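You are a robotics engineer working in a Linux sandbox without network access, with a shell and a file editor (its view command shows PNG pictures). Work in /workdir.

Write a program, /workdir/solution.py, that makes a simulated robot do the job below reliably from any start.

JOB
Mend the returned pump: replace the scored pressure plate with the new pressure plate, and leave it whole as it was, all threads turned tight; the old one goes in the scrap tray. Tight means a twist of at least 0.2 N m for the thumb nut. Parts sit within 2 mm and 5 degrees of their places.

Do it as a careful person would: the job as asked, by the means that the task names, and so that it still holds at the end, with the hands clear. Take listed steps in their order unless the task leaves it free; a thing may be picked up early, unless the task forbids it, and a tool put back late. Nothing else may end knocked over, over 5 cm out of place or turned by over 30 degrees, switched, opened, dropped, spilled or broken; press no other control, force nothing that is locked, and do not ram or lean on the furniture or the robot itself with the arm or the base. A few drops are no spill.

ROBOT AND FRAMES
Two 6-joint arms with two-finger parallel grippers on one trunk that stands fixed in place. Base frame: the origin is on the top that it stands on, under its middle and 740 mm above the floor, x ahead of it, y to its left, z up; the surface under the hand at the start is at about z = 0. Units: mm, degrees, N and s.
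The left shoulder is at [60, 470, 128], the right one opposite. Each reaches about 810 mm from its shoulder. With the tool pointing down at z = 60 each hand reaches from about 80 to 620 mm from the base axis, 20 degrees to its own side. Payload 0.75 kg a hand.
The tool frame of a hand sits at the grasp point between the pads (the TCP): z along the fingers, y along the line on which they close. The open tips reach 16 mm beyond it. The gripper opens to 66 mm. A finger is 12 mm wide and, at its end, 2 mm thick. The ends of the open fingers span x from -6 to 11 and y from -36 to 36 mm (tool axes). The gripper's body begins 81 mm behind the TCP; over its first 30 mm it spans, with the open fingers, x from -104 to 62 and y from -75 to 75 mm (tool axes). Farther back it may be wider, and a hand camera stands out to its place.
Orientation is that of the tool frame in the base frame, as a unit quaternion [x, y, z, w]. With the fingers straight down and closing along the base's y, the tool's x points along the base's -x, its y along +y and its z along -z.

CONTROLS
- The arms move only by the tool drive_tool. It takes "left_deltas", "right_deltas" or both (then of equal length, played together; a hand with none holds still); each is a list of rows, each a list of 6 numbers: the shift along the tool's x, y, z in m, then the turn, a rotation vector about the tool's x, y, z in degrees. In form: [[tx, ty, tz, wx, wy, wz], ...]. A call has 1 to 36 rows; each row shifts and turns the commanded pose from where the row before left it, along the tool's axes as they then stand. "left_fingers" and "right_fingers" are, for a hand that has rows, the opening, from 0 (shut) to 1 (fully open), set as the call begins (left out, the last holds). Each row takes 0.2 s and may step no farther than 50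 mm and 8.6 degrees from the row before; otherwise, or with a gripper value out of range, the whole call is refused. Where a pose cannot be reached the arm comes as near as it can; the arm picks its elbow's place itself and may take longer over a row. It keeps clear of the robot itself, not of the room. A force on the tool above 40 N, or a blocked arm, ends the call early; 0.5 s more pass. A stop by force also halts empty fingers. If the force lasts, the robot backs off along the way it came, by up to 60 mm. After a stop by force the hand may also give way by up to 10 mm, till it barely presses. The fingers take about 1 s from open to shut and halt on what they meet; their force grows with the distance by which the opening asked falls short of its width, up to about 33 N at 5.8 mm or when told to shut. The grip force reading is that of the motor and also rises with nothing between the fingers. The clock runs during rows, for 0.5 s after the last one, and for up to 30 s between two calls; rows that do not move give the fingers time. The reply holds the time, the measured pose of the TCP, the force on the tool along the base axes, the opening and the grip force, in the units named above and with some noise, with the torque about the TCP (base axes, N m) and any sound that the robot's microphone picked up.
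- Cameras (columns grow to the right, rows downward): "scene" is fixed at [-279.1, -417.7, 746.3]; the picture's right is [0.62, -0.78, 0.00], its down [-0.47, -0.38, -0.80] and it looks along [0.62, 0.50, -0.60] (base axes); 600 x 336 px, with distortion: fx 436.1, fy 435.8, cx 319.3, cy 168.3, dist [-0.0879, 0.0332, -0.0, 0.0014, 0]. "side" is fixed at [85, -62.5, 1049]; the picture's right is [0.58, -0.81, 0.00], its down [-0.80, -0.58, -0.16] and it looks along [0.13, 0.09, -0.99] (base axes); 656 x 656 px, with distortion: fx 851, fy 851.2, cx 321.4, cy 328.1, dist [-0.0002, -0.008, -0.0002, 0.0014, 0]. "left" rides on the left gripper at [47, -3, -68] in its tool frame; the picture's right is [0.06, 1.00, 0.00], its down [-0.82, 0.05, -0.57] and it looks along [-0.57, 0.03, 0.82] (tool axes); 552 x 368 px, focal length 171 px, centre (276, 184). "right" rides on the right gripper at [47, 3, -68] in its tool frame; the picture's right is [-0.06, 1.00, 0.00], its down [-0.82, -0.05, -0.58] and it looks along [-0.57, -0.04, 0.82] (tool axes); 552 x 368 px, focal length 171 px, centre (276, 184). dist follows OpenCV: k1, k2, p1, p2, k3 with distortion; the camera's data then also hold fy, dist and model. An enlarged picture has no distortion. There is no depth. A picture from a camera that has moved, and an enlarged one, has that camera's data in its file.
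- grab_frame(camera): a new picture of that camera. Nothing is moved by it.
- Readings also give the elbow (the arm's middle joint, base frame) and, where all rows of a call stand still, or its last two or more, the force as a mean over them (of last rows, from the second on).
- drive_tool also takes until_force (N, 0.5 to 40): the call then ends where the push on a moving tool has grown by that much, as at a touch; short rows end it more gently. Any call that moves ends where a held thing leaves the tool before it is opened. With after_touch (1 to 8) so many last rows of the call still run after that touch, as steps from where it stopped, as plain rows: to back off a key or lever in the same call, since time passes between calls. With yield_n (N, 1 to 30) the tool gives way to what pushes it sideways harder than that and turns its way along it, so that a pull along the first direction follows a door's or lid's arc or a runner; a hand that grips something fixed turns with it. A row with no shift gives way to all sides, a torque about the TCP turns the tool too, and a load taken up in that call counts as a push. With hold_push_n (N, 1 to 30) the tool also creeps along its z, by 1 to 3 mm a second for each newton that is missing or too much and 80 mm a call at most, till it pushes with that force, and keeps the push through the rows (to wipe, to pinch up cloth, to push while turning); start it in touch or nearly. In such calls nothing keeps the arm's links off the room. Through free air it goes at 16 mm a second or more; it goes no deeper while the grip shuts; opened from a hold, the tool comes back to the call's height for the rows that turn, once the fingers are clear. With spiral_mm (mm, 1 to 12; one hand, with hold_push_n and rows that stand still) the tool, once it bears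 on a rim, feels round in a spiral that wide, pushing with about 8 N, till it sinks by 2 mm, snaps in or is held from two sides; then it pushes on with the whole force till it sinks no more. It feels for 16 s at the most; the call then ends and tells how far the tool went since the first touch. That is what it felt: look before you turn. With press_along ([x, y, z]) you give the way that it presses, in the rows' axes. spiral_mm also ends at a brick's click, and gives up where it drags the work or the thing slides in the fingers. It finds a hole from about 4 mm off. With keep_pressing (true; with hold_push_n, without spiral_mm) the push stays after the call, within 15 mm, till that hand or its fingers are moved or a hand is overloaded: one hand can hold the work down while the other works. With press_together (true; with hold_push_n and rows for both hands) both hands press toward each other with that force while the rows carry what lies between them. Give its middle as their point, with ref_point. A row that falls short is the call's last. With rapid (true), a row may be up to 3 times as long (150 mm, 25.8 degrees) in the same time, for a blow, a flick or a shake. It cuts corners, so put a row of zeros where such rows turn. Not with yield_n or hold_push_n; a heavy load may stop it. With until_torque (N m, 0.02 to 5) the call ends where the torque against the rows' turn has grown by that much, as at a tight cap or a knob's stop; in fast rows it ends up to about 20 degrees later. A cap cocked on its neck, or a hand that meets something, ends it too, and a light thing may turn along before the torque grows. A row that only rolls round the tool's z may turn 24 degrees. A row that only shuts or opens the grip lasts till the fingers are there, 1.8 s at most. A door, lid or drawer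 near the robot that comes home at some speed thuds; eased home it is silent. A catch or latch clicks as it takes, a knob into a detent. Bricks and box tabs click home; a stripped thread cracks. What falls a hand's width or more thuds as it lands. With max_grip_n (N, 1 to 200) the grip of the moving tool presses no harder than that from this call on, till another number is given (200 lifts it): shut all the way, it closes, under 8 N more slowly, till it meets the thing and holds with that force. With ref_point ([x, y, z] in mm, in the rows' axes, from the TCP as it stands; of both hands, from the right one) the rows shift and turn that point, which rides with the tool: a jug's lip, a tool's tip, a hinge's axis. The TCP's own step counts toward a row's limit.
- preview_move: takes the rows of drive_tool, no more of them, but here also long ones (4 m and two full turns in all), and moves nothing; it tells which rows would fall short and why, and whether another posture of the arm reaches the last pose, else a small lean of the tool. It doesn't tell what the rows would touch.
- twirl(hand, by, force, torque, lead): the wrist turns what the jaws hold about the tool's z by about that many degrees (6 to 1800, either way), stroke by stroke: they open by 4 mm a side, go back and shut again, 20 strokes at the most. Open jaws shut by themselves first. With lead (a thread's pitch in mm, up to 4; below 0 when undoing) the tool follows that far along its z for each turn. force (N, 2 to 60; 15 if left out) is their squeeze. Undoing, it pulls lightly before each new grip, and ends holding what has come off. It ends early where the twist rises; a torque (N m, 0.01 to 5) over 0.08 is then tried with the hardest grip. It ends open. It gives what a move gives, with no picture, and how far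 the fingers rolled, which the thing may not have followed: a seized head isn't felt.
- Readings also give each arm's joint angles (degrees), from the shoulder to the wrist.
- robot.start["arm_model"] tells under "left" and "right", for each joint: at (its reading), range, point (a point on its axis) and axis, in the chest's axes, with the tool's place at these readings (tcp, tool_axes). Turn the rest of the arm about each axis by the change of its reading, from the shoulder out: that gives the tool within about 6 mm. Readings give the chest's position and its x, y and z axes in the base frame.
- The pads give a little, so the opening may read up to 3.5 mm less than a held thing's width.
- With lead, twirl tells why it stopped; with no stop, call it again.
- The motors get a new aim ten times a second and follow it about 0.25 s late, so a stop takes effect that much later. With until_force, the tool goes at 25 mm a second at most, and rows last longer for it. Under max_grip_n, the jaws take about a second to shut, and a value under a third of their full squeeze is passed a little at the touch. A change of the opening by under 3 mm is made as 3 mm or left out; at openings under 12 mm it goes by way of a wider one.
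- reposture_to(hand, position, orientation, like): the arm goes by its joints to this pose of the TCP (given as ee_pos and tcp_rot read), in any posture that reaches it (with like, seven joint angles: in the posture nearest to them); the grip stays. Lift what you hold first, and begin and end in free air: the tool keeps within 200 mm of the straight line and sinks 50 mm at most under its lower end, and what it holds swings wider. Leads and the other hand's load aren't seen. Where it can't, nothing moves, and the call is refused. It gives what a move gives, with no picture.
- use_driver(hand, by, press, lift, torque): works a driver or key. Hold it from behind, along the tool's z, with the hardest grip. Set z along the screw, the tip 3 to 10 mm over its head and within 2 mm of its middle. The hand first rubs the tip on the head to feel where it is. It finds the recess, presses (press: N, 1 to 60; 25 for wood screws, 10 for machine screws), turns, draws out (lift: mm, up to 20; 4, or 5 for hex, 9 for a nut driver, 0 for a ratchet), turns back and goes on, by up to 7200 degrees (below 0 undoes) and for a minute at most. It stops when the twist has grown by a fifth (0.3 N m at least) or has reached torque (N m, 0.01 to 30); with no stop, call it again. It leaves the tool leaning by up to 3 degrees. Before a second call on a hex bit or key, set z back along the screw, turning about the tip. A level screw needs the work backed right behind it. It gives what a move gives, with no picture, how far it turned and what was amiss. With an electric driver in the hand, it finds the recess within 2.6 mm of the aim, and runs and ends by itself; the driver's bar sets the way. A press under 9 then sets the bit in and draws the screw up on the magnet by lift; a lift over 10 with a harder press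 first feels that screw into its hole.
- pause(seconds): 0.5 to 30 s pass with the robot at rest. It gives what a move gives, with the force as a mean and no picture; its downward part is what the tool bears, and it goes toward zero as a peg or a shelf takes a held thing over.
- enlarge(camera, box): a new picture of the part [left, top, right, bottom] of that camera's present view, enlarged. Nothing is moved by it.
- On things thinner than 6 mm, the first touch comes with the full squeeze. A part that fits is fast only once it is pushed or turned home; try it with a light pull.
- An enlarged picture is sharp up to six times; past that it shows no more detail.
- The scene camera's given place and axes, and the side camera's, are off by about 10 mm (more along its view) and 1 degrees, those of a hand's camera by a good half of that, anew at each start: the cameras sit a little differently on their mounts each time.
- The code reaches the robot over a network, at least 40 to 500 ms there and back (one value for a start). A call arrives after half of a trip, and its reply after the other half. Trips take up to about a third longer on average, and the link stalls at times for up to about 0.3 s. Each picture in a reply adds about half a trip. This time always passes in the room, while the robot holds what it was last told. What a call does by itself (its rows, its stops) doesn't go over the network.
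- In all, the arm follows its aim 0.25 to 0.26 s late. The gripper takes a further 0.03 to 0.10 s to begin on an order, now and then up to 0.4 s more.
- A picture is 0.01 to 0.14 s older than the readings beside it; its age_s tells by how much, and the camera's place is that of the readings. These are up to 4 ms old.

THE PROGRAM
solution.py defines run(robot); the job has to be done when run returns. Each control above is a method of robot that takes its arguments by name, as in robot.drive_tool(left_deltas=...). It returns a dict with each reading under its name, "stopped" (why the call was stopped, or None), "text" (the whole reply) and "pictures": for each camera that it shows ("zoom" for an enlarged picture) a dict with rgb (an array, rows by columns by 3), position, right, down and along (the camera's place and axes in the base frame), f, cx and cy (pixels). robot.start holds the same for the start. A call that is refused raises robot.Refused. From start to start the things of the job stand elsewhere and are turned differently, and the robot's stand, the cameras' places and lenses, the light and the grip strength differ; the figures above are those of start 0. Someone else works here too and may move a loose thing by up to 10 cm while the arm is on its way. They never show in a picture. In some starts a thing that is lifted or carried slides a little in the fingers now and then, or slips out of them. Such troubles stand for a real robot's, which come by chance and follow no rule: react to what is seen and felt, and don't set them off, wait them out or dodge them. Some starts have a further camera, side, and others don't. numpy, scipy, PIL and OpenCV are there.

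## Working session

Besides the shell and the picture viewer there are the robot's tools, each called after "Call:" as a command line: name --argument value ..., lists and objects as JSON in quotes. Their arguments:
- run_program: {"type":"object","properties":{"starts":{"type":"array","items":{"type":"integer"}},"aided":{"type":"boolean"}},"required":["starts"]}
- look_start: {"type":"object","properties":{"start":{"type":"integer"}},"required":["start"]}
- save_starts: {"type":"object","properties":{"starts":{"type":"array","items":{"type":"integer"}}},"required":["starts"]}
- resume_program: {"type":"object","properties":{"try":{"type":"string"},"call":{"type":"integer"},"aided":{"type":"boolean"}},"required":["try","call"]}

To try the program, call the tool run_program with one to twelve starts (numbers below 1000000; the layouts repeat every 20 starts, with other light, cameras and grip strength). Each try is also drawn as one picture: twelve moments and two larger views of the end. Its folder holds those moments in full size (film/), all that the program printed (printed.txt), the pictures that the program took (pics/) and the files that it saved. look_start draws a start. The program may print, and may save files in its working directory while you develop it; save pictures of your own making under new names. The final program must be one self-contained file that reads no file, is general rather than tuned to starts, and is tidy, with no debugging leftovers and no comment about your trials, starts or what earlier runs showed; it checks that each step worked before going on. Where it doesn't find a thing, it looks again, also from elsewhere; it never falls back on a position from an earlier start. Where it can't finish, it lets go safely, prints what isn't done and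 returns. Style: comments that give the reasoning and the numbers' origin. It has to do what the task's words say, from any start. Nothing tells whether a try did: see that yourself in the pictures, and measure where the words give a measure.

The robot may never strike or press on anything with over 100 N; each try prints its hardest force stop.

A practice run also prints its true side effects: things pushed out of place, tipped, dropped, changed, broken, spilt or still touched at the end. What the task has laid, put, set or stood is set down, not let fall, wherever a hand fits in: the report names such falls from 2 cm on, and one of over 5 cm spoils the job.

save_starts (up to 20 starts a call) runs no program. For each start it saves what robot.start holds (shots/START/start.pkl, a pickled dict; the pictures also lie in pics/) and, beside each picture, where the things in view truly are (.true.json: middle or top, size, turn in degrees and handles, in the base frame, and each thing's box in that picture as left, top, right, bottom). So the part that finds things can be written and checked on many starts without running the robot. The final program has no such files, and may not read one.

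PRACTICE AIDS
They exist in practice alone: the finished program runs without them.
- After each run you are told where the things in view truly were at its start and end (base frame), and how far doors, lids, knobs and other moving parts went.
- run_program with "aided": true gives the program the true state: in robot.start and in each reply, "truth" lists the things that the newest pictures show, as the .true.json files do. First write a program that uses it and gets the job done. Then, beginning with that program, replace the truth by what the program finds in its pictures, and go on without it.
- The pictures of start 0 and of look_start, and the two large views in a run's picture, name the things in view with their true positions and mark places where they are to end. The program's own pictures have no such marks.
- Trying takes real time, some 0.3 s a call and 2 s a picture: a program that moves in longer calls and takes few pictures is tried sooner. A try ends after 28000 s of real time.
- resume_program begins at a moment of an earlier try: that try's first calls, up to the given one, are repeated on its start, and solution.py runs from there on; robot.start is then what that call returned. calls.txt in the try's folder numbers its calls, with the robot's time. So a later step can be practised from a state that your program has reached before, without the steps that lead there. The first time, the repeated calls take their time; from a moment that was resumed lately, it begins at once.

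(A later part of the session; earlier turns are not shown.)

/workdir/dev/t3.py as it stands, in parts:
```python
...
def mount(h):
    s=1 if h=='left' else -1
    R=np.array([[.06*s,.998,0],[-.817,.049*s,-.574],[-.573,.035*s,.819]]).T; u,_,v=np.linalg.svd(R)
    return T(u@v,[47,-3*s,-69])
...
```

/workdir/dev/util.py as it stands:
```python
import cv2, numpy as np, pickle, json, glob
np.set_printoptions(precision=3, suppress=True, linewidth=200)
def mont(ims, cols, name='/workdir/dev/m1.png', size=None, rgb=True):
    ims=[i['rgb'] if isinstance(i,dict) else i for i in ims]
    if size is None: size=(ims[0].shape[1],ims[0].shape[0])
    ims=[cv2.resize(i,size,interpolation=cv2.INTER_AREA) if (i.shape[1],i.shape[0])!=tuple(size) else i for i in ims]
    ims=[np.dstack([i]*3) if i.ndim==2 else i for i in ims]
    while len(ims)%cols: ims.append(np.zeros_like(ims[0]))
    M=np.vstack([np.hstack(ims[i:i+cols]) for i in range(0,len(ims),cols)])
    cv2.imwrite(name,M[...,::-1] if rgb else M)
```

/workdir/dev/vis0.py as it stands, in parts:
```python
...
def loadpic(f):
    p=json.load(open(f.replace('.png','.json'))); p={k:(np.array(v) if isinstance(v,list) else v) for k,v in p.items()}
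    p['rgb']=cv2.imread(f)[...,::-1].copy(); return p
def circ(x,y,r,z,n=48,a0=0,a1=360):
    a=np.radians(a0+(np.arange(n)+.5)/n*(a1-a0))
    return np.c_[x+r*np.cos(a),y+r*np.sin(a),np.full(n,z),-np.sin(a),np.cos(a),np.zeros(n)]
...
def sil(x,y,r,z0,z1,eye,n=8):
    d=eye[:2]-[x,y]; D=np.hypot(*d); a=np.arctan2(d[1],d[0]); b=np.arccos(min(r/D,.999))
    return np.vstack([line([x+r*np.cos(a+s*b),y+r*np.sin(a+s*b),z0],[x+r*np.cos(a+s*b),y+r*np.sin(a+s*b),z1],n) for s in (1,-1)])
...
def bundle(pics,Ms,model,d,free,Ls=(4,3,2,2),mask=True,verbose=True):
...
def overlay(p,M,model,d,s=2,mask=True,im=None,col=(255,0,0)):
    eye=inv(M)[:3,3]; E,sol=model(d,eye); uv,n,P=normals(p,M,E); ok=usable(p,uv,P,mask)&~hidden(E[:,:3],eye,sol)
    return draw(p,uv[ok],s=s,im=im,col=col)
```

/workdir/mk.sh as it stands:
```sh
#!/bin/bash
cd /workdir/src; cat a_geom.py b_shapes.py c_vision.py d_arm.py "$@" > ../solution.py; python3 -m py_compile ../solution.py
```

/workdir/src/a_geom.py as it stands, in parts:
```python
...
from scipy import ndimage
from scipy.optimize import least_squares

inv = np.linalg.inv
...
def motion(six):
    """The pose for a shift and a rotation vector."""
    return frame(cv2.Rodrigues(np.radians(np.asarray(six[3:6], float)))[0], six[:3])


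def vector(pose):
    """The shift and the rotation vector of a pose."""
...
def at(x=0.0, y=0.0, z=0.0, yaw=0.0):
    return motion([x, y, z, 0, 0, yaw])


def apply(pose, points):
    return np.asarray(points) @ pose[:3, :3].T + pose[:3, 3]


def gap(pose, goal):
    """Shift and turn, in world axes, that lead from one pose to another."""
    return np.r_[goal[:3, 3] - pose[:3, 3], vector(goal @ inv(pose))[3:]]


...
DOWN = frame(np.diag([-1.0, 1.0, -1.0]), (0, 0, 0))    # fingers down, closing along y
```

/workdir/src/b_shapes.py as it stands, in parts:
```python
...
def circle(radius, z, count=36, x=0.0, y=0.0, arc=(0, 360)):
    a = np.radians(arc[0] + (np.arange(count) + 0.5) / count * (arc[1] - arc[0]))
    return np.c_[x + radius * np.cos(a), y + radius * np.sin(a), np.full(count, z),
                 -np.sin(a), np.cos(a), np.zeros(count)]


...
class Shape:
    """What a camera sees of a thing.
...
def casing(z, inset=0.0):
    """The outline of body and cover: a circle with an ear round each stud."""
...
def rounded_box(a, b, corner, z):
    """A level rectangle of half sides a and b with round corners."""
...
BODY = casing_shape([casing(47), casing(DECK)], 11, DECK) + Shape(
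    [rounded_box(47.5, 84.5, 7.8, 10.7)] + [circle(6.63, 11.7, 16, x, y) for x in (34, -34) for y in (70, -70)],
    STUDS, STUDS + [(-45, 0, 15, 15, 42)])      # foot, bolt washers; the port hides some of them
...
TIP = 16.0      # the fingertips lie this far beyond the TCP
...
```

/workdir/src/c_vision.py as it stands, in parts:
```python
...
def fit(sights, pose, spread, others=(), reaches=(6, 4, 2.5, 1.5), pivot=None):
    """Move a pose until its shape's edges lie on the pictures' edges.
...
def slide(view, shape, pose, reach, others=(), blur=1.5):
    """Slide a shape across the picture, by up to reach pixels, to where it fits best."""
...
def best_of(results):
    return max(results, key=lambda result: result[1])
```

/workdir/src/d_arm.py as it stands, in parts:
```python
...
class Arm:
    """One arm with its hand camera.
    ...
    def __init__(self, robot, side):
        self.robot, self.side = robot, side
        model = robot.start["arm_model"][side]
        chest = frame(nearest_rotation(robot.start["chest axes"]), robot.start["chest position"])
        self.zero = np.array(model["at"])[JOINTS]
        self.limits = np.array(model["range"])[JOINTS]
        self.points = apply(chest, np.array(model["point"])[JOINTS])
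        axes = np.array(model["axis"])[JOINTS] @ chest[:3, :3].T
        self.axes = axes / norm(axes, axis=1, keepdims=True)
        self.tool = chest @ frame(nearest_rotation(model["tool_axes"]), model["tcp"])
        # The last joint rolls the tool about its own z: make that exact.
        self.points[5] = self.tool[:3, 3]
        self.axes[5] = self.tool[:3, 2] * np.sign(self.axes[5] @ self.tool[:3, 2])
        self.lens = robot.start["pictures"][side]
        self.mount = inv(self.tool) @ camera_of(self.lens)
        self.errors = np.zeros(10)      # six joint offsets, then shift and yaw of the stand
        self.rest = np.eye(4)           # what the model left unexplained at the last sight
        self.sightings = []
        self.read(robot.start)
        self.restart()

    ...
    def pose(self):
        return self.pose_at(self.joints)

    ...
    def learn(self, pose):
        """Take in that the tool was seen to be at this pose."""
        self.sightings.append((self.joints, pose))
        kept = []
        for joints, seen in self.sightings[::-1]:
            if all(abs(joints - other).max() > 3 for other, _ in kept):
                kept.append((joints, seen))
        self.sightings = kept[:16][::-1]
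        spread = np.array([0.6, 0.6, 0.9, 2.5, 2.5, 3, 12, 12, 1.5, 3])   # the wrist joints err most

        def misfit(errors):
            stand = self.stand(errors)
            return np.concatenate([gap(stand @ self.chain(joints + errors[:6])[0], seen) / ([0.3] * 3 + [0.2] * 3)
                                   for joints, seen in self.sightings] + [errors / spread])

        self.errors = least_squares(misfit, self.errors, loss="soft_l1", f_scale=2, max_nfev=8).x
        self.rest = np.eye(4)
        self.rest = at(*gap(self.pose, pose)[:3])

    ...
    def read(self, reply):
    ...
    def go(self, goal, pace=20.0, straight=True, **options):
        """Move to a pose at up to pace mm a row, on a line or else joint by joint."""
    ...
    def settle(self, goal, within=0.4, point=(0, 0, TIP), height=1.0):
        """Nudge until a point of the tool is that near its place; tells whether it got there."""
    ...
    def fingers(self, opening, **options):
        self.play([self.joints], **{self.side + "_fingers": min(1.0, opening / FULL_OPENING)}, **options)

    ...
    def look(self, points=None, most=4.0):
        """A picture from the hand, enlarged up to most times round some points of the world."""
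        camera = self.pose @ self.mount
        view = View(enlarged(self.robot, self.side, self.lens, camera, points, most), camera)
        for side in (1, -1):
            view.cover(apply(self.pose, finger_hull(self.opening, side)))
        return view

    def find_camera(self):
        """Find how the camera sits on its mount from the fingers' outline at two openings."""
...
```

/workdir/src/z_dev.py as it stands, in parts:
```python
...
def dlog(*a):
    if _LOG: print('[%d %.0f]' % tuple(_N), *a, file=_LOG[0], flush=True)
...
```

View /workdir/dev/m1.png

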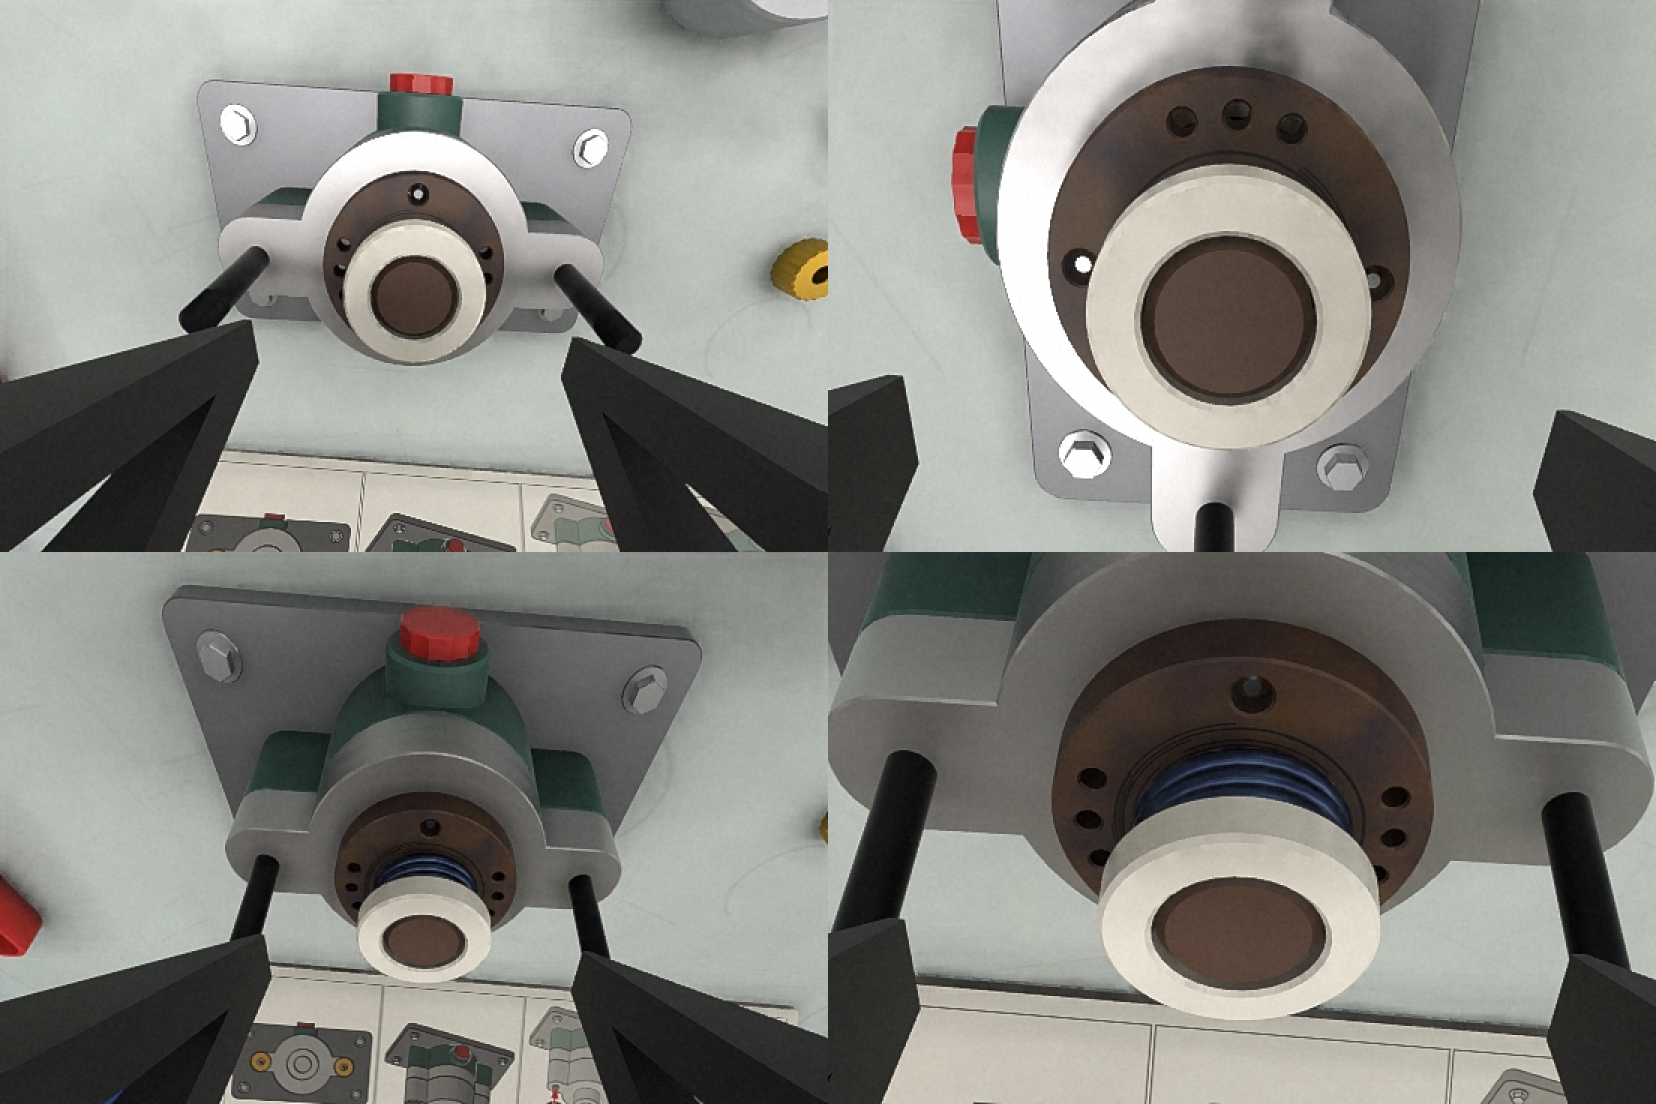

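View /workdir/dev/m2.png

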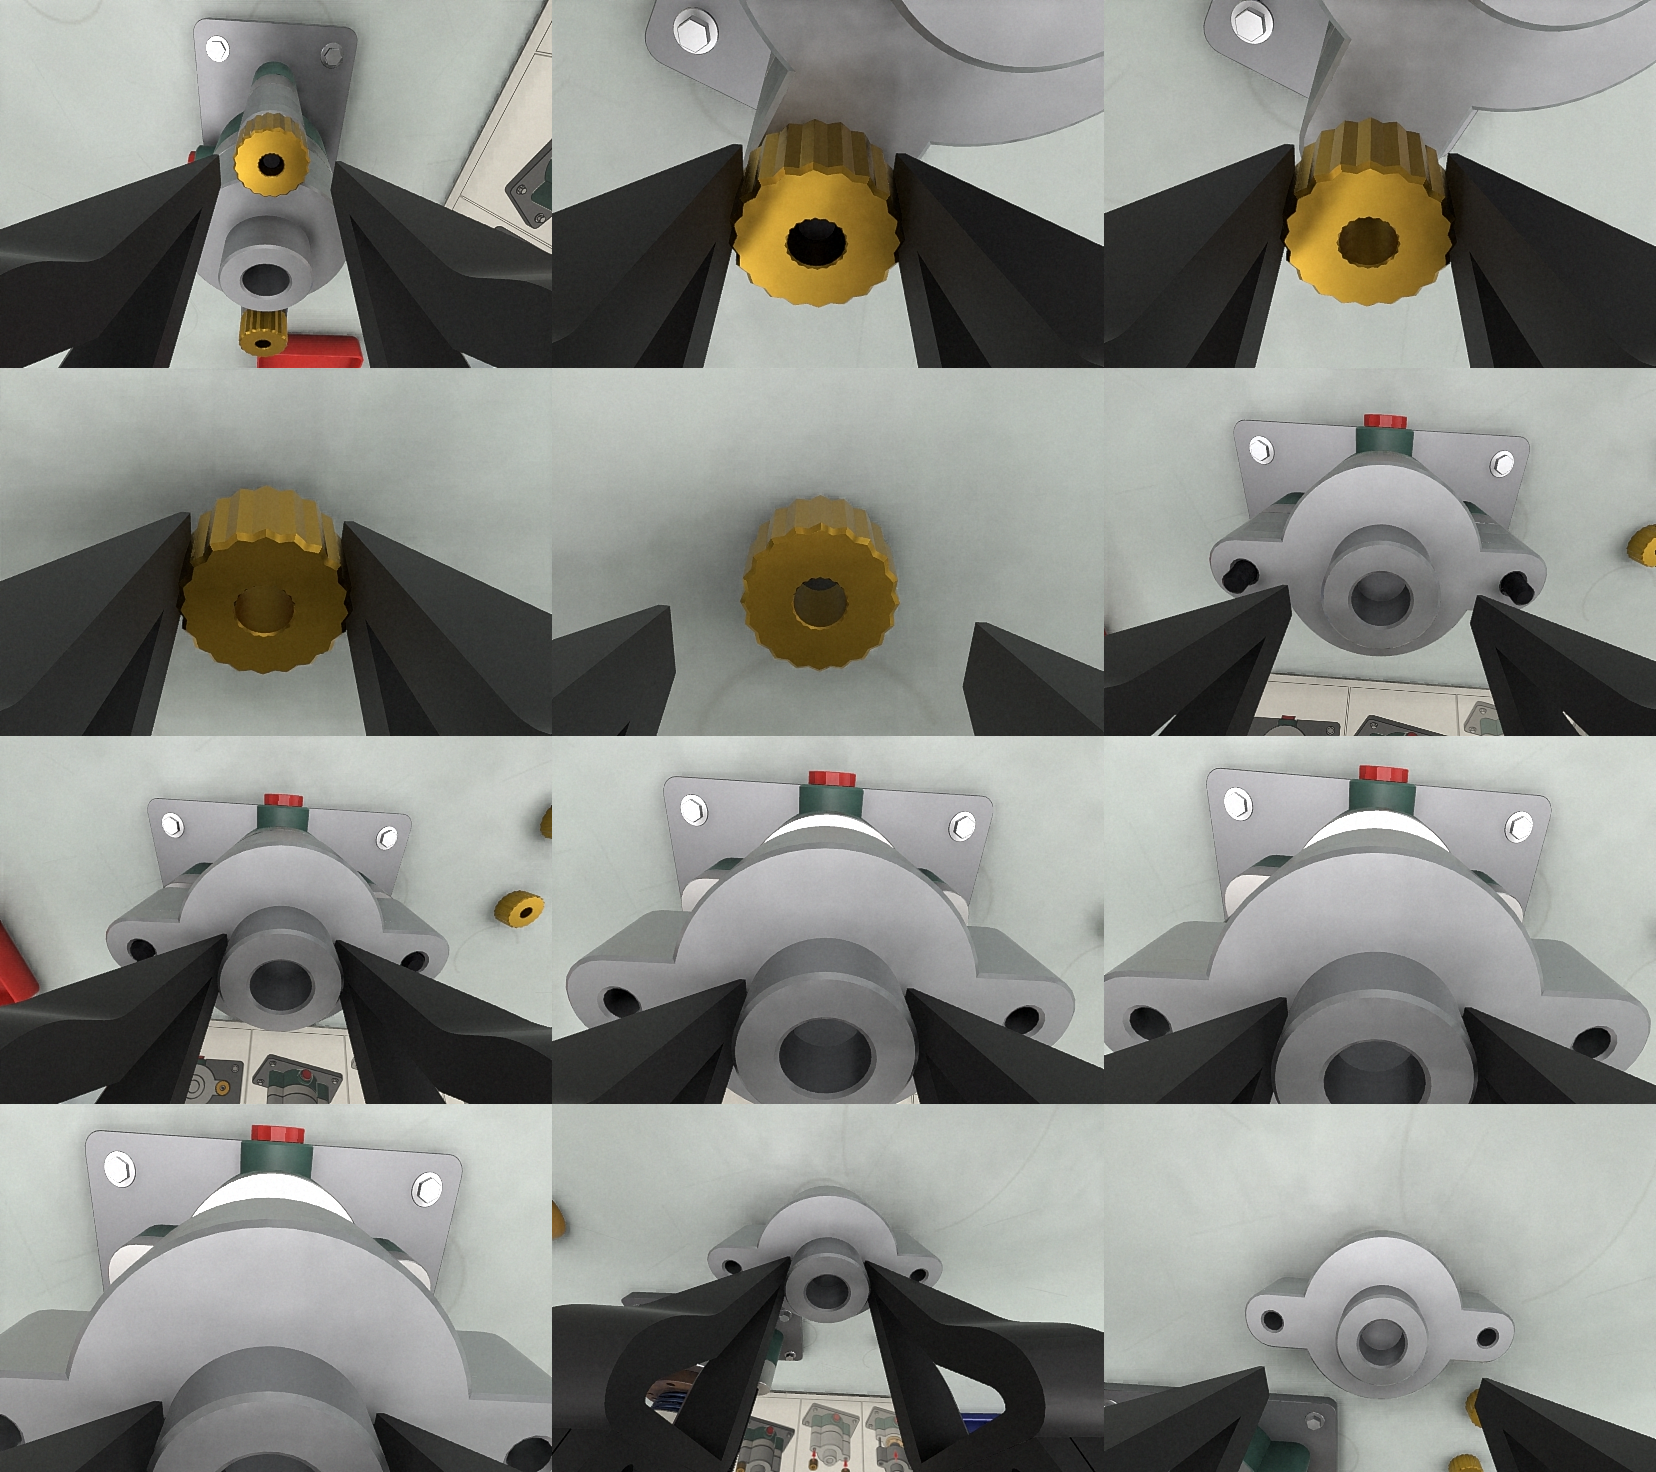

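```bash
cd /workdir/dev && cat > lib.py <<'EOF'
"""load solution pieces + run pictures"""
from util import *
import vis0
from vis0 import loadpic, bundle, overlay, circ, sil
import os
def load_src(*names):
    g={}
    for n in names: exec(compile(open('/workdir/src/'+n).read(),n,'exec'),g)
    return g
def runpics(run):
    d=pickle.load(open('/workdir/runs/%s/calls.pkl'%run,'rb'))
    ns=[i+1 for i,c in enumerate(d['calls']) if c[0]=='enlarge']
    fs=sorted(glob.glob('/workdir/runs/%s/pics/*_zoom.png'%run),key=lambda f:int(os.path.basename(f).split('_')[0]))
    fs=fs[len(fs)-len(ns):]
    out={}
    for n,f in zip(ns,fs):
        p=loadpic(f); p['file']=f; p['view']=d['views'].get(n); p['truth']=d['calls'][n-1][2].get('truth'); p['args']=d['calls'][n-1][1]; out[n]=p
    return out,d
EOF
cat > m_in.py <<'EOF'
from lib import *
globals().update(load_src('a_geom.py','b_shapes.py','c_vision.py'))
pics=[];Ms=[]
for run in ('008_start2','008_start17'):
    P,d=runpics(run)
    ns=sorted(P)[-6:]
    c=[t for t in P[ns[0]]['truth'] if t['name']=='backing ring'][0]['centre']
    for n in ns:
        pics.append(P[n]); Ms.append(inv(P[n]['view']['camera'])@at(*c[:2]))
def model(d,eye):
    E=[casing(47),casing(66),rounded_box(47.5,84.5,7.8,10.7)]+[circle(6.63, 11.7, 16, x, y) for x in (34, -34) for y in (70, -70)]
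    E+=[circ(0,0,d['pr'],66,60),circ(0,0,d['pr'],d['pz'],60),circ(0,0,d['rr'],d['rz'],60),circ(0,0,d['rr'],d['rz0'],60),circ(0,0,d['ri'],d['riz'],60),circ(0,0,d['br'],d['bz'],60)]
    for s in (1,-1):
        E+=[circ(s*d['dx'],0,d['dr'],d['hz'],20), sil(0,s*52,d['sr'],66,113,eye,20),circ(0,s*52,d['sr'],66,16),circ(0,s*52,d['st'],d['sz'],24)]
        for a in (-d['ha'],0,d['ha']): E.append(circ(d['hx']*np.sin(np.radians(a)),s*d['hx']*np.cos(np.radians(a)),d['hr'],d['hz'],16))
    return np.vstack(E),BODY.solids[:-3]+[(-45,0,15,15,42),(0,0,d['pr'],66,d['pz']),(0,0,17,75,89),(0,0,d['rr'],d['rz0'],d['rz'],d['ri'])]+[(0,s*52,d['sr'],66,d['sz']+.5) for s in (1,-1)]
d=dict(pr=28.5,pz=74.5,rr=20,rz=96.5,rz0=89,ri=12.3,riz=96,br=10.5,bz=96,dx=22.5,dr=3.2,hz=75,sr=3.9,st=3.9,sz=117,ha=22,hx=22.5,hr=2.3)
Ms,d=bundle(pics,Ms,model,d,[],Ls=(8,6,4))
Ms,d=bundle(pics,Ms,model,d,list(d),Ls=(6,5,4,3,2,2))
mont([overlay(pics[i],Ms[i],model,d,s=2) for i in (0,1,3,5)],2,size=(900,600))
EOF
python3 m_in.py
```

```text
med [0.31 0.44 0.29 0.47 0.37 0.56 0.35 0.43 0.28 0.45 0.39 0.58]

med [0.15 0.14 0.17 0.14 0.13 0.09 0.18 0.16 0.17 0.14 0.15 0.12]
pr=28.97(0.01), pz=74.93(0.02), rr=20.05(0.00), rz=96.57(0.02), rz0=90.08(0.02), ri=12.39(0.00), riz=96.54(0.02), br=10.50(0.00), bz=96.37(0.02), dx=23.71(0.01), dr=2.98(0.01), hz=75.01(0.02), sr=3.80(0.01), st=3.93(0.01), sz=117.79(0.05), ha=20.04(0.02), hx=23.55(0.01), hr=1.90(0.00)
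```

View /workdir/dev/m1.png

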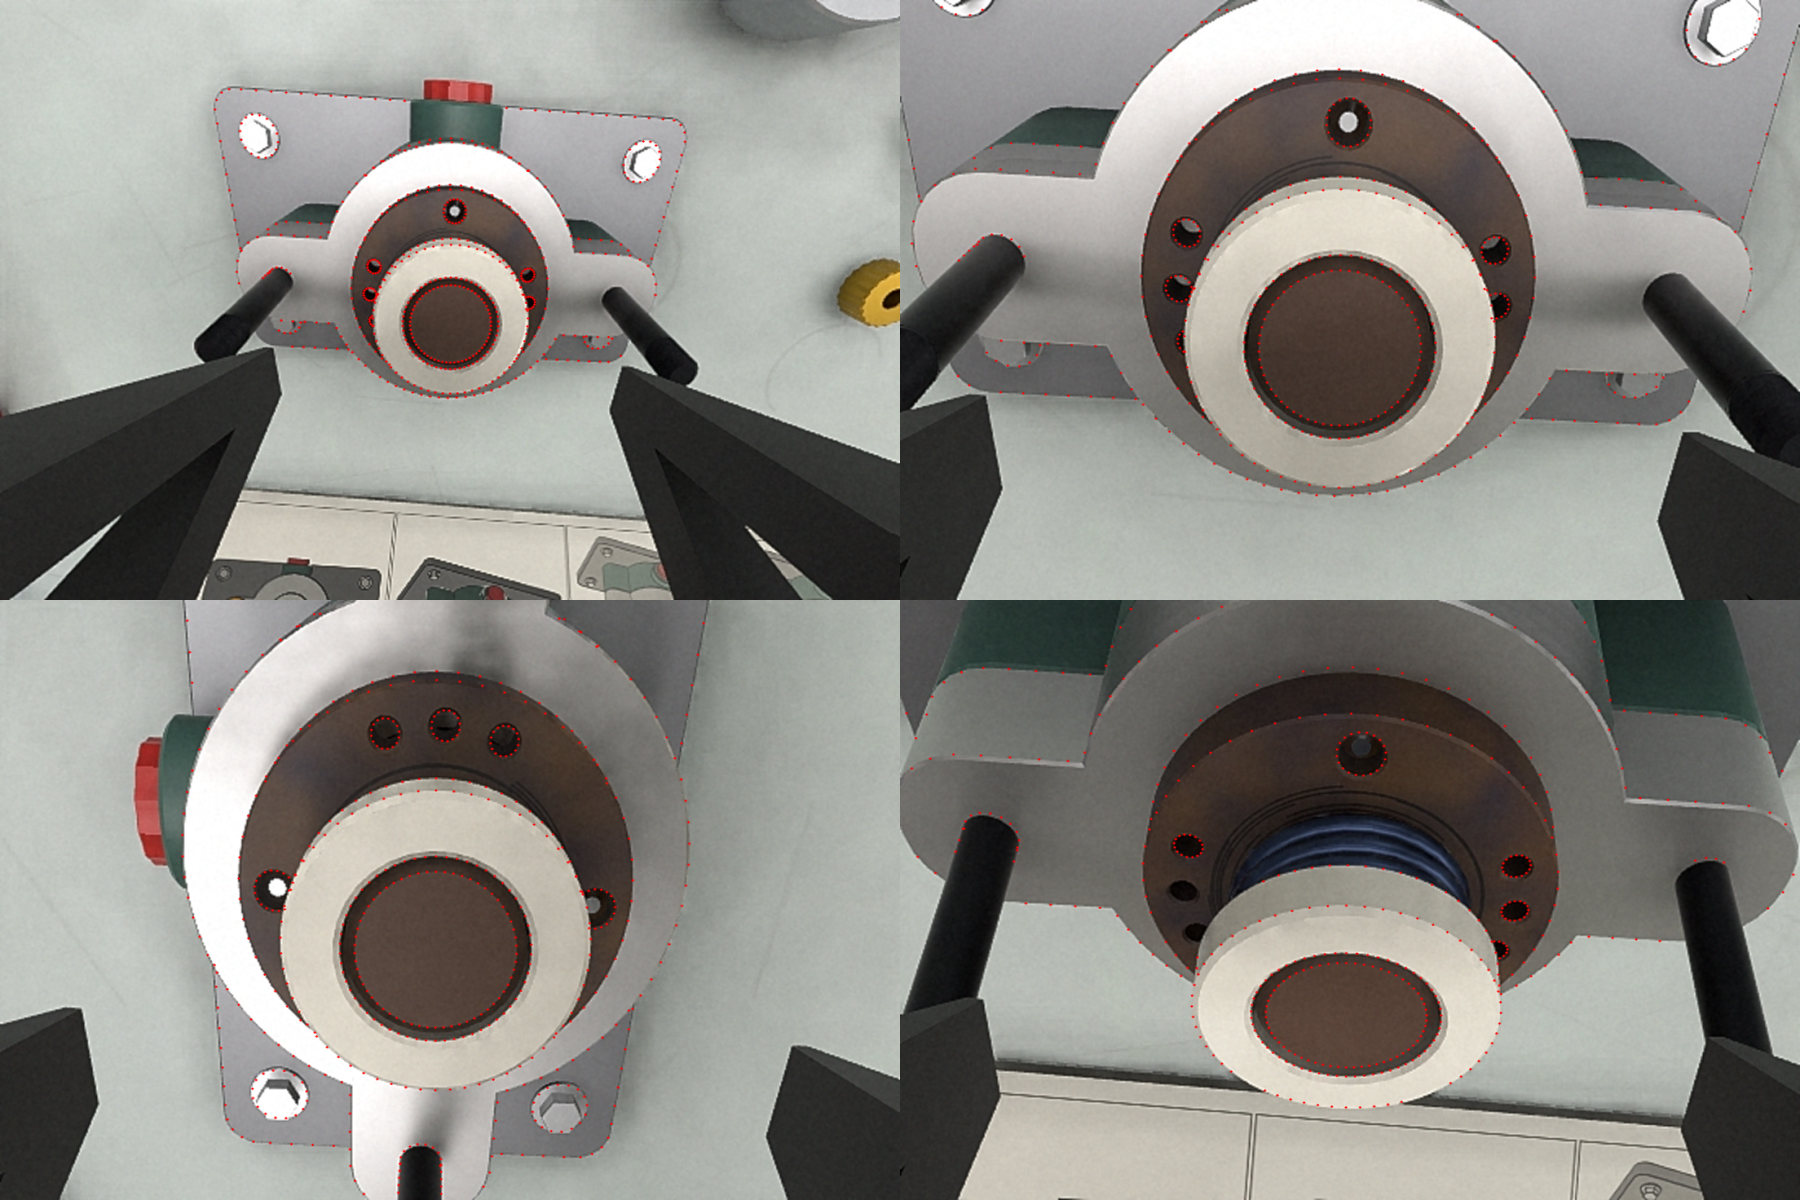

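```bash
cd /workdir && tail -5 runs/008_start2/calls.txt | cut -c1-200; tail -3 runs/008_start17/calls.txt | cut -c1-200; tail -3 runs/008_start1/calls.txt | cut -c1-200
python3 - <<'EOF'
import re
p='/workdir/src/d_arm.py'; s=open(p).read()
old=s[s.index("        self.errors = least_squares"):s.index("        self.rest = np.eye(4)\n        self.rest = at(")]
new='''        for _ in range(3):
            misses = misfit(self.errors)
            slope = np.array([(misfit(self.errors + 0.01 * e) - misses) / 0.01 for e in np.eye(10)]).T
            self.errors = self.errors - np.linalg.lstsq(slope, misses, rcond=None)[0]
'''
s=s.replace(old,new); open(p,'w').write(s)
p='/workdir/src/a_geom.py'; s=open(p).read().replace("from scipy.optimize import least_squares\n",""); open(p,'w').write(s)
EOF
cat > src/x_explore2.py <<'EOF'


def run(robot):
    import pickle, os
    S0=int(os.getcwd().split('start')[-1].split('_')[0])
    dlog(list(robot.start), list(robot.start['pictures']))
    st=pickle.load(open('/workdir/shots/%d/start.pkl'%S0,'rb'))
    for k in st:
        if k not in robot.start or k=='pictures': robot.start[k]=st[k]
    r=robot.pause(seconds=0.5)
    for k in r:
        if k!='pictures': robot.start[k]=r[k]
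    P=at(*{2:(265,100),17:(315,50),1:(315,50)}[S0])
    a=Arm(robot,'left')
    dlog(a.find_camera(),a.mount[:3,3])
    tr={t['name']:t for t in robot.truth}; P=at(*tr['backing ring']['centre'][:2])
    box=apply(P,[(x,y,z) for x,y0,z in ((-55,92,0),(55,92,0),(-45,70,75),(45,70,75)) for y in (y0,-y0)])
    inner=apply(P,[(x,y,z) for x in (-35,35) for y in (-35,35) for z in (66,100)])
    blob=[(Shape([circle(1,0)],[],[(0,0,29,66,75),(0,0,20,75,98)]),P)]
    a.go(P@at(0,0,200)@DOWN)
    v=a.look(box,2); S=BODY
    c=P@at(z=60)
    G=sorted([slide(v,S,c@motion([0,0,dz,rx,ry,rz])@inv(c)@P,70) for dz in (0,) for rx in (-3,0,3) for ry in (-3,0,3) for rz in (-4,0,4)],key=lambda g:-g[1])
    seen,sh=best_of([fit([(v,S)],g,[10,10,10,3,3,3],reaches=(8,5,3,2,1.5),pivot=c) for g,_ in G[:8]])
    dlog('lock',sh,vector(inv(P)@seen)); a.learn(P@inv(seen)@a.pose)
    def track(others=()):
        v=a.look(box); seen,sh=fit([(v,S)],P,[2,2,2,1,1,1],others,pivot=a.pose); t=P@inv(seen)@a.pose
        dlog('track %.2f'%sh,gap(a.pose,t))
        if sh>.5: a.learn(t)
    def near(r=30,z=8): return apply(a.pose,[(x,y,z) for x in (-r,r) for y in (-r,r)])
    def tru(): dlog([(t['name'],t['centre'],t['yaw'],t['tilt'],t['foot_top_z']) for t in robot.truth if 'centre' in t and t['name'][:4] not in ('leaf','scra','low ','thum','pump')])
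    spots=[at(P[0,3]+70,P[1,3]+150),at(P[0,3]+0,P[1,3]+130),at(P[0,3]-110,P[1,3]-10)]
    for spot,(foot,up,op) in zip(spots,((89.2,2,52),(75,4,46),(66,15,38))):
        g=P@at(0,0,foot+up+TIP)@DOWN
        a.fingers(op); a.go(at(z=35)@g); track(blob); a.look(inner); a.settle(at(z=30)@g,1); a.go(g,5); a.settle(g,height=.6); track(blob); a.look(near()); a.fingers(0); dlog(a.opening,a.force); a.look(near()); tru()
        a.go(at(z=25)@g,4); dlog(a.force,gap(g,a.pose)); a.look(near(40)); a.go(at(z=75)@g); a.look(); tru()
        g=spot@at(z=up+TIP)@DOWN
        a.go(at(z=160)@g,straight=False); a.go(at(z=8)@g); a.look(near(40)); a.settle(at(z=5)@g,1)
        for j in range(2): a.go(at(z=-3)@a.pose,4); dlog(a.pose[:3,3],a.force)
        a.fingers(op); a.go(at(z=40)@g); a.look(near(35,48)); tru()
        a.go(spot@at(0,0,70,90)@DOWN); a.look(near(35,55)); 
        a.go(at(z=160)@g); a.look(near(50,170)); tru()
        for g in (at(0,0,150,-90),at(-30,0,140)@motion([0,0,0,0,-25,0]),at(0,0,150)):
            a.go(P@g@DOWN); a.look(inner)
        a.look(box)
    dlog(robot.truth)
EOF
./mk.sh x_explore2.py z_dev.py; grep -h centre runs/008_start2/log.txt | tail -1 | cut -c1-1500
```

```text
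154 275.8 s enlarge
155 275.9 s enlarge
156 280.8 s drive_tool
157 280.9 s enlarge
158 281.1 s enlarge
198 326.6 s drive_tool
199 326.7 s enlarge
200 326.9 s enlarge
218 407.5 s drive_tool
219 407.9 s enlarge
220 408.6 s enlarge
[158 281] [{'name': 'new pressure plate', 'centre': [188.0, -16.0, 15.0], 'size': [57.0, 57.0, 30.0], 'yaw': 76.0, 'tilt': 0, 'foot_top_z': [0.0, 30.0]}, {'name': 'plate spring', 'centre': [315.0, 100.0, 82.0], 'size': [34.0, 34.0, 14.0], 'yaw': -90.0, 'tilt': 0, 'foot_top_z': [75.0, 89.0]}, {'name': 'backing ring', 'centre': [315.0, 100.0, 93.0], 'size': [40.0, 40.0, 8.0], 'yaw': -90.0, 'tilt': 0, 'foot_top_z': [89.0, 97.0]}, {'name': 'pump cover', 'centre': [204.0, 211.0, 31.0], 'size': [130.0, 77.0, 61.0], 'yaw': -90.0, 'tilt': 0, 'foot_top_z': [0.0, 61.0]}, {'name': 'thumb nut', 'centre': [324.0, 290.0, 8.0], 'size': [25.0, 25.0, 16.0], 'yaw': -60.0, 'tilt': 0, 'foot_top_z': [0.0, 16.0]}, {'name': 'thumb nut', 'centre': [263.0, 289.0, 8.0], 'size': [25.0, 25.0, 16.0], 'yaw': -59.0, 'tilt': 0, 'foot_top_z': [0.0, 16.0]}, {'name': 'scored pressure plate', 'centre': [315.0, 100.0, 81.0], 'size': [57.0, 57.0, 30.0], 'yaw': -90.0, 'tilt': 0, 'foot_top_z': [66.0, 96.0]}, {'name': 'scrap', 'top': [370.0, -190.0, 4.0], 'size': [124.0, 114.0], 'yaw': -90.0}, {'name': 'leaflet', 'centre': [562.0, 173.0, 133.0], 'size': [420.0, 193.0, 265.0], 'yaw': -93.0, 'tilt': 0, 'foot_top_z': [0.0, 265.0]}, {'name': 'scrap tray', 'centre': [370.0, -190.0, 14.0], 'size': [130.0, 120.0, 28.0], 'yaw': -90.0, 'tilt': 0, 'foot_top_z': [0.0, 28.0]}, {'name': 'low stacking crate', 'centre': [660.0, -390.0, 55.0], 'size': [360.0, 240.0, 110.0], 'yaw': -91.0, 'tilt': 0, 'foot_top_z': [0.0, 110.0]}]
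```

Call:
resume_program --try "008_start2" --call 158 --aided true

```text
start 2: the program ran to its end; ended at 465 s after 153 calls; force stops 0; side effects: none; picture: runs/009_start2/film.png
truly, at the start (base frame, mm): new pressure plate middle [188.0, -16.0, 15.0], turned 76.0 degrees; pump cover middle [315.0, 100.0, 97.0], turned -90.0 degrees; thumb nut middle [315.0, 152.0, 115.0], turned -90.0 degrees; thumb nut middle [315.0, 48.0, 115.0], turned -90.0 degrees; scrap top [370.0, -190.0, 4.0], turned -90.0 degrees; scrap tray middle [370.0, -190.0, 14.0], turned -90.0 degrees; leaflet middle [562.0, 173.0, 133.0], turned -93.0 degrees
truly, at the end (base frame, mm): new pressure plate middle [188.0, -16.0, 15.0], turned 76.0 degrees; plate spring middle [319.0, 231.0, 7.0], turned -88.0 degrees; backing ring middle [390.0, 249.0, 4.0], turned -90.0 degrees; pump cover middle [204.0, 211.0, 31.0], turned -90.0 degrees; thumb nut middle [324.0, 290.0, 8.0], turned -60.0 degrees; thumb nut middle [263.0, 289.0, 8.0], turned -59.0 degrees; scored pressure plate middle [204.0, 91.0, 15.0], turned -90.0 degrees; scrap top [370.0, -190.0, 4.0], turned -90.0 degrees; leaflet middle [562.0, 173.0, 133.0], turned -93.0 degrees; scrap tray middle [370.0, -190.0, 14.0], turned -90.0 degrees; low stacking crate middle [660.0, -390.0, 55.0], turned -91.0 degrees
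```

```bash
cd /workdir && sed -e "s/('new pressure plate'[^)]*), //" runs/009_start2/log.txt | cut -c1-330 | head -80; cd dev; python3 -c "
from lib import *
P,d=runpics('009_start2'); ns=sorted(P); print(ns)
mont([P[n] for n in ns[5:19]],4,size=(480,320))
mont([P[n] for n in ns[20:34]],4,size=(480,320),name='m2.png')
mont([P[n] for n in ns[35:49]],4,size=(480,320),name='m3.png')
"
```

```text
[0 0] ['stopped', 'text', 't', 'left_ee_pos', 'left_tcp_rot', 'left_wrist_force', 'left_moment', 'left_gripper_width', 'left_grip_force', 'left_joint angles', 'left_elbow', 'right_ee_pos', 'right_tcp_rot', 'right_wrist_force', 'right_moment', 'right_gripper_width', 'right_grip_force', 'right_joint angles', 'right_elbow', 'chest 
[6 285] True [ 47.27  -2.7  -66.32]
[8 288] lock 0.7596463492248581 [ -8.44 -12.38  -0.38  -2.67   1.14  -1.23]
[11 291] track 0.70 [-0.12 -0.23 -0.6   0.2  -0.03 -0.12]
[13 292]   settle True 1 [ 0.04  0.06 -5.3 ] -> [ 0.11 -0.19  0.54  0.18 -0.06  0.01]
[19 299]   settle True 5 [-0.76 -0.01 -2.58] -> [ 0.03  0.14 -0.21 -0.17 -0.07 -0.14]
[20 299] track 0.75 [-0.27 -0.1   0.14  0.12 -0.2  -0.05]
[22 301] 38.4 [-0.9   1.75  0.31]
[23 301] [('plate spring', [315.0, 100.0, 82.0], -90.0, 0, [75.0, 89.0]), ('backing ring', [315.0, 99.0, 93.0], -90.0, 0, [89.0, 97.0]), ('scored pressure plate', [315.0, 100.0, 81.0], -90.0, 0, [66.0, 96.0])]
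[24 304] [ 1.1 -0.9 -3.3] [ 0.76 -1.98 23.62 -0.11 -0.37 -0.17]
[27 305] [('plate spring', [315.0, 100.0, 82.0], -90.0, 0, [75.0, 89.0]), ('backing ring', [314.0, 99.0, 168.0], -90.0, 1, [163.0, 172.0]), ('scored pressure plate', [315.0, 100.0, 81.0], -90.0, 0, [66.0, 96.0])]
[34 316]   settle True 4 [-0.64 -0.93 -3.82] -> [-0.16 -0.52  0.3   0.16 -0.16 -0.31]
[35 317] [385.07 250.91  20.69] [-0.3 -0.4  1.6]
[36 318] [385.46 250.49  18.67] [-0.9  0.8  4.3]
[39 320] [('backing ring', [390.0, 249.0, 4.0], -90.0, 0, [0.0, 8.0])]
[43 330] [('backing ring', [390.0, 249.0, 4.0], -90.0, 0, [0.0, 8.0])]
[53 345] track 0.70 [-0.09  0.05 -0.3   0.1   0.08  0.13]
[57 348]   settle True 3 [ 0.42 -0.24 -4.78] -> [-0.27  0.44  0.7   0.   -0.06  0.05]
[63 355]   settle True 5 [ 0.17 -0.38  0.37] -> [ 0.18  0.23 -0.31 -0.12 -0.3   0.07]
[64 355] track 0.75 [ 0.02  0.02  0.17  0.   -0.14 -0.07]
[66 356] 32.8 [-2.56  3.5  -0.56]
[67 356] [('plate spring', [315.0, 99.0, 82.0], -90.0, 0, [75.0, 89.0]), ('scored pressure plate', [315.0, 100.0, 81.0], -90.0, 0, [66.0, 96.0])]
[68 360] [ 0.1 -0.9 -2.9] [ 0.77 -0.34 23.47  0.    0.08 -0.18]
[71 361] [('plate spring', [315.0, 101.0, 156.0], -90.0, 0, [149.0, 163.0]), ('backing ring', [390.0, 249.0, 4.0], -90.0, 0, [0.0, 8.0]), ('scored pressure plate', [315.0, 100.0, 81.0], -90.0, 0, [66.0, 96.0])]
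[86 378]   settle False 12 [ 0.42 -1.   -3.42] -> [-0.25 -1.78  1.   -0.4  -0.42  0.31]
[87 379] [315.39 231.    22.23] [-8.3 23.1 11.8]
[88 380] [315.63 231.18  20.51] [-8.6 23.2 19.1]
[91 382] [('plate spring', [319.0, 231.0, 7.0], -88.0, 0, [0.0, 14.0])]
[95 392] [('plate spring', [319.0, 231.0, 7.0], -88.0, 0, [0.0, 14.0]), ('backing ring', [390.0, 249.0, 4.0], -90.0, 0, [0.0, 8.0])]
[105 407] track 0.69 [ 0.51  0.42 -0.72  0.06 -0.07  0.  ]
[108 409]   settle True 2 [-0.8  -1.39 -5.08] -> [ 0.13  0.03  0.71 -0.03  0.3  -0.13]
[121 421]   settle False 12 [ 0.69  0.41 -1.54] -> [-1.19  0.86 -0.67 -0.13 -0.26  0.1 ]
[122 421] track 0.75 [-0.52 -0.36  1.    0.03 -0.06 -0.  ]
[124 423] 23.2 [-2.22  3.92  0.05]
[125 423] [('scored pressure plate', [315.0, 100.0, 81.0], -90.0, 0, [66.0, 96.0])]
[126 426] [ 0.  -1.1 -5.7] [ 0.06  1.13 18.93  0.67  0.52  0.03]
[129 428] [('plate spring', [319.0, 231.0, 7.0], -88.0, 0, [0.0, 14.0]), ('backing ring', [390.0, 249.0, 4.0], -90.0, 0, [0.0, 8.0]), ('scored pressure plate', [315.0, 100.0, 152.0], -90.0, 0, [137.0, 168.0])]
[137 438]   settle True 5 [-1.14 -0.38 -4.5 ] -> [-0.08  0.59 -0.57 -0.1  -0.45  0.16]
[138 439] [205.76  88.77  32.99] [-1.2  3.2 -0.3]
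[139 440] [205.76  88.77  32.89] [-1.3  4.4  4.4]
[142 442] [('scored pressure plate', [204.0, 91.0, 15.0], -90.0, 0, [0.0, 30.0])]
[146 452] [('scored pressure plate', [204.0, 91.0, 15.0], -90.0, 0, [0.0, 30.0])]
[153 464] [{'name': 'new pressure plate', 'centre': [188.0, -16.0, 15.0], 'size': [57.0, 57.0, 30.0], 'yaw': 76.0, 'tilt': 0, 'foot_top_z': [0.0, 30.0]}, {'name': 'plate spring', 'centre': [319.0, 231.0, 7.0], 'size': [34.0, 34.0, 14.0], 'yaw': -88.0, 'tilt': 0, 'foot_top_z': [0.0, 14.0]}, {'name': 'backing ring', 'centre': [390
[153 464] real 249.1867320537567
[3, 5, 6, 8, 11, 12, 20, 21, 23, 25, 27, 30, 39, 41, 43, 45, 47, 49, 50, 53, 54, 64, 65, 67, 69, 71, 74, 91, 93, 95, 97, 99, 101, 102, 105, 106, 122, 123, 125, 127, 129, 132, 142, 144, 146, 148, 150, 152, 153]
```

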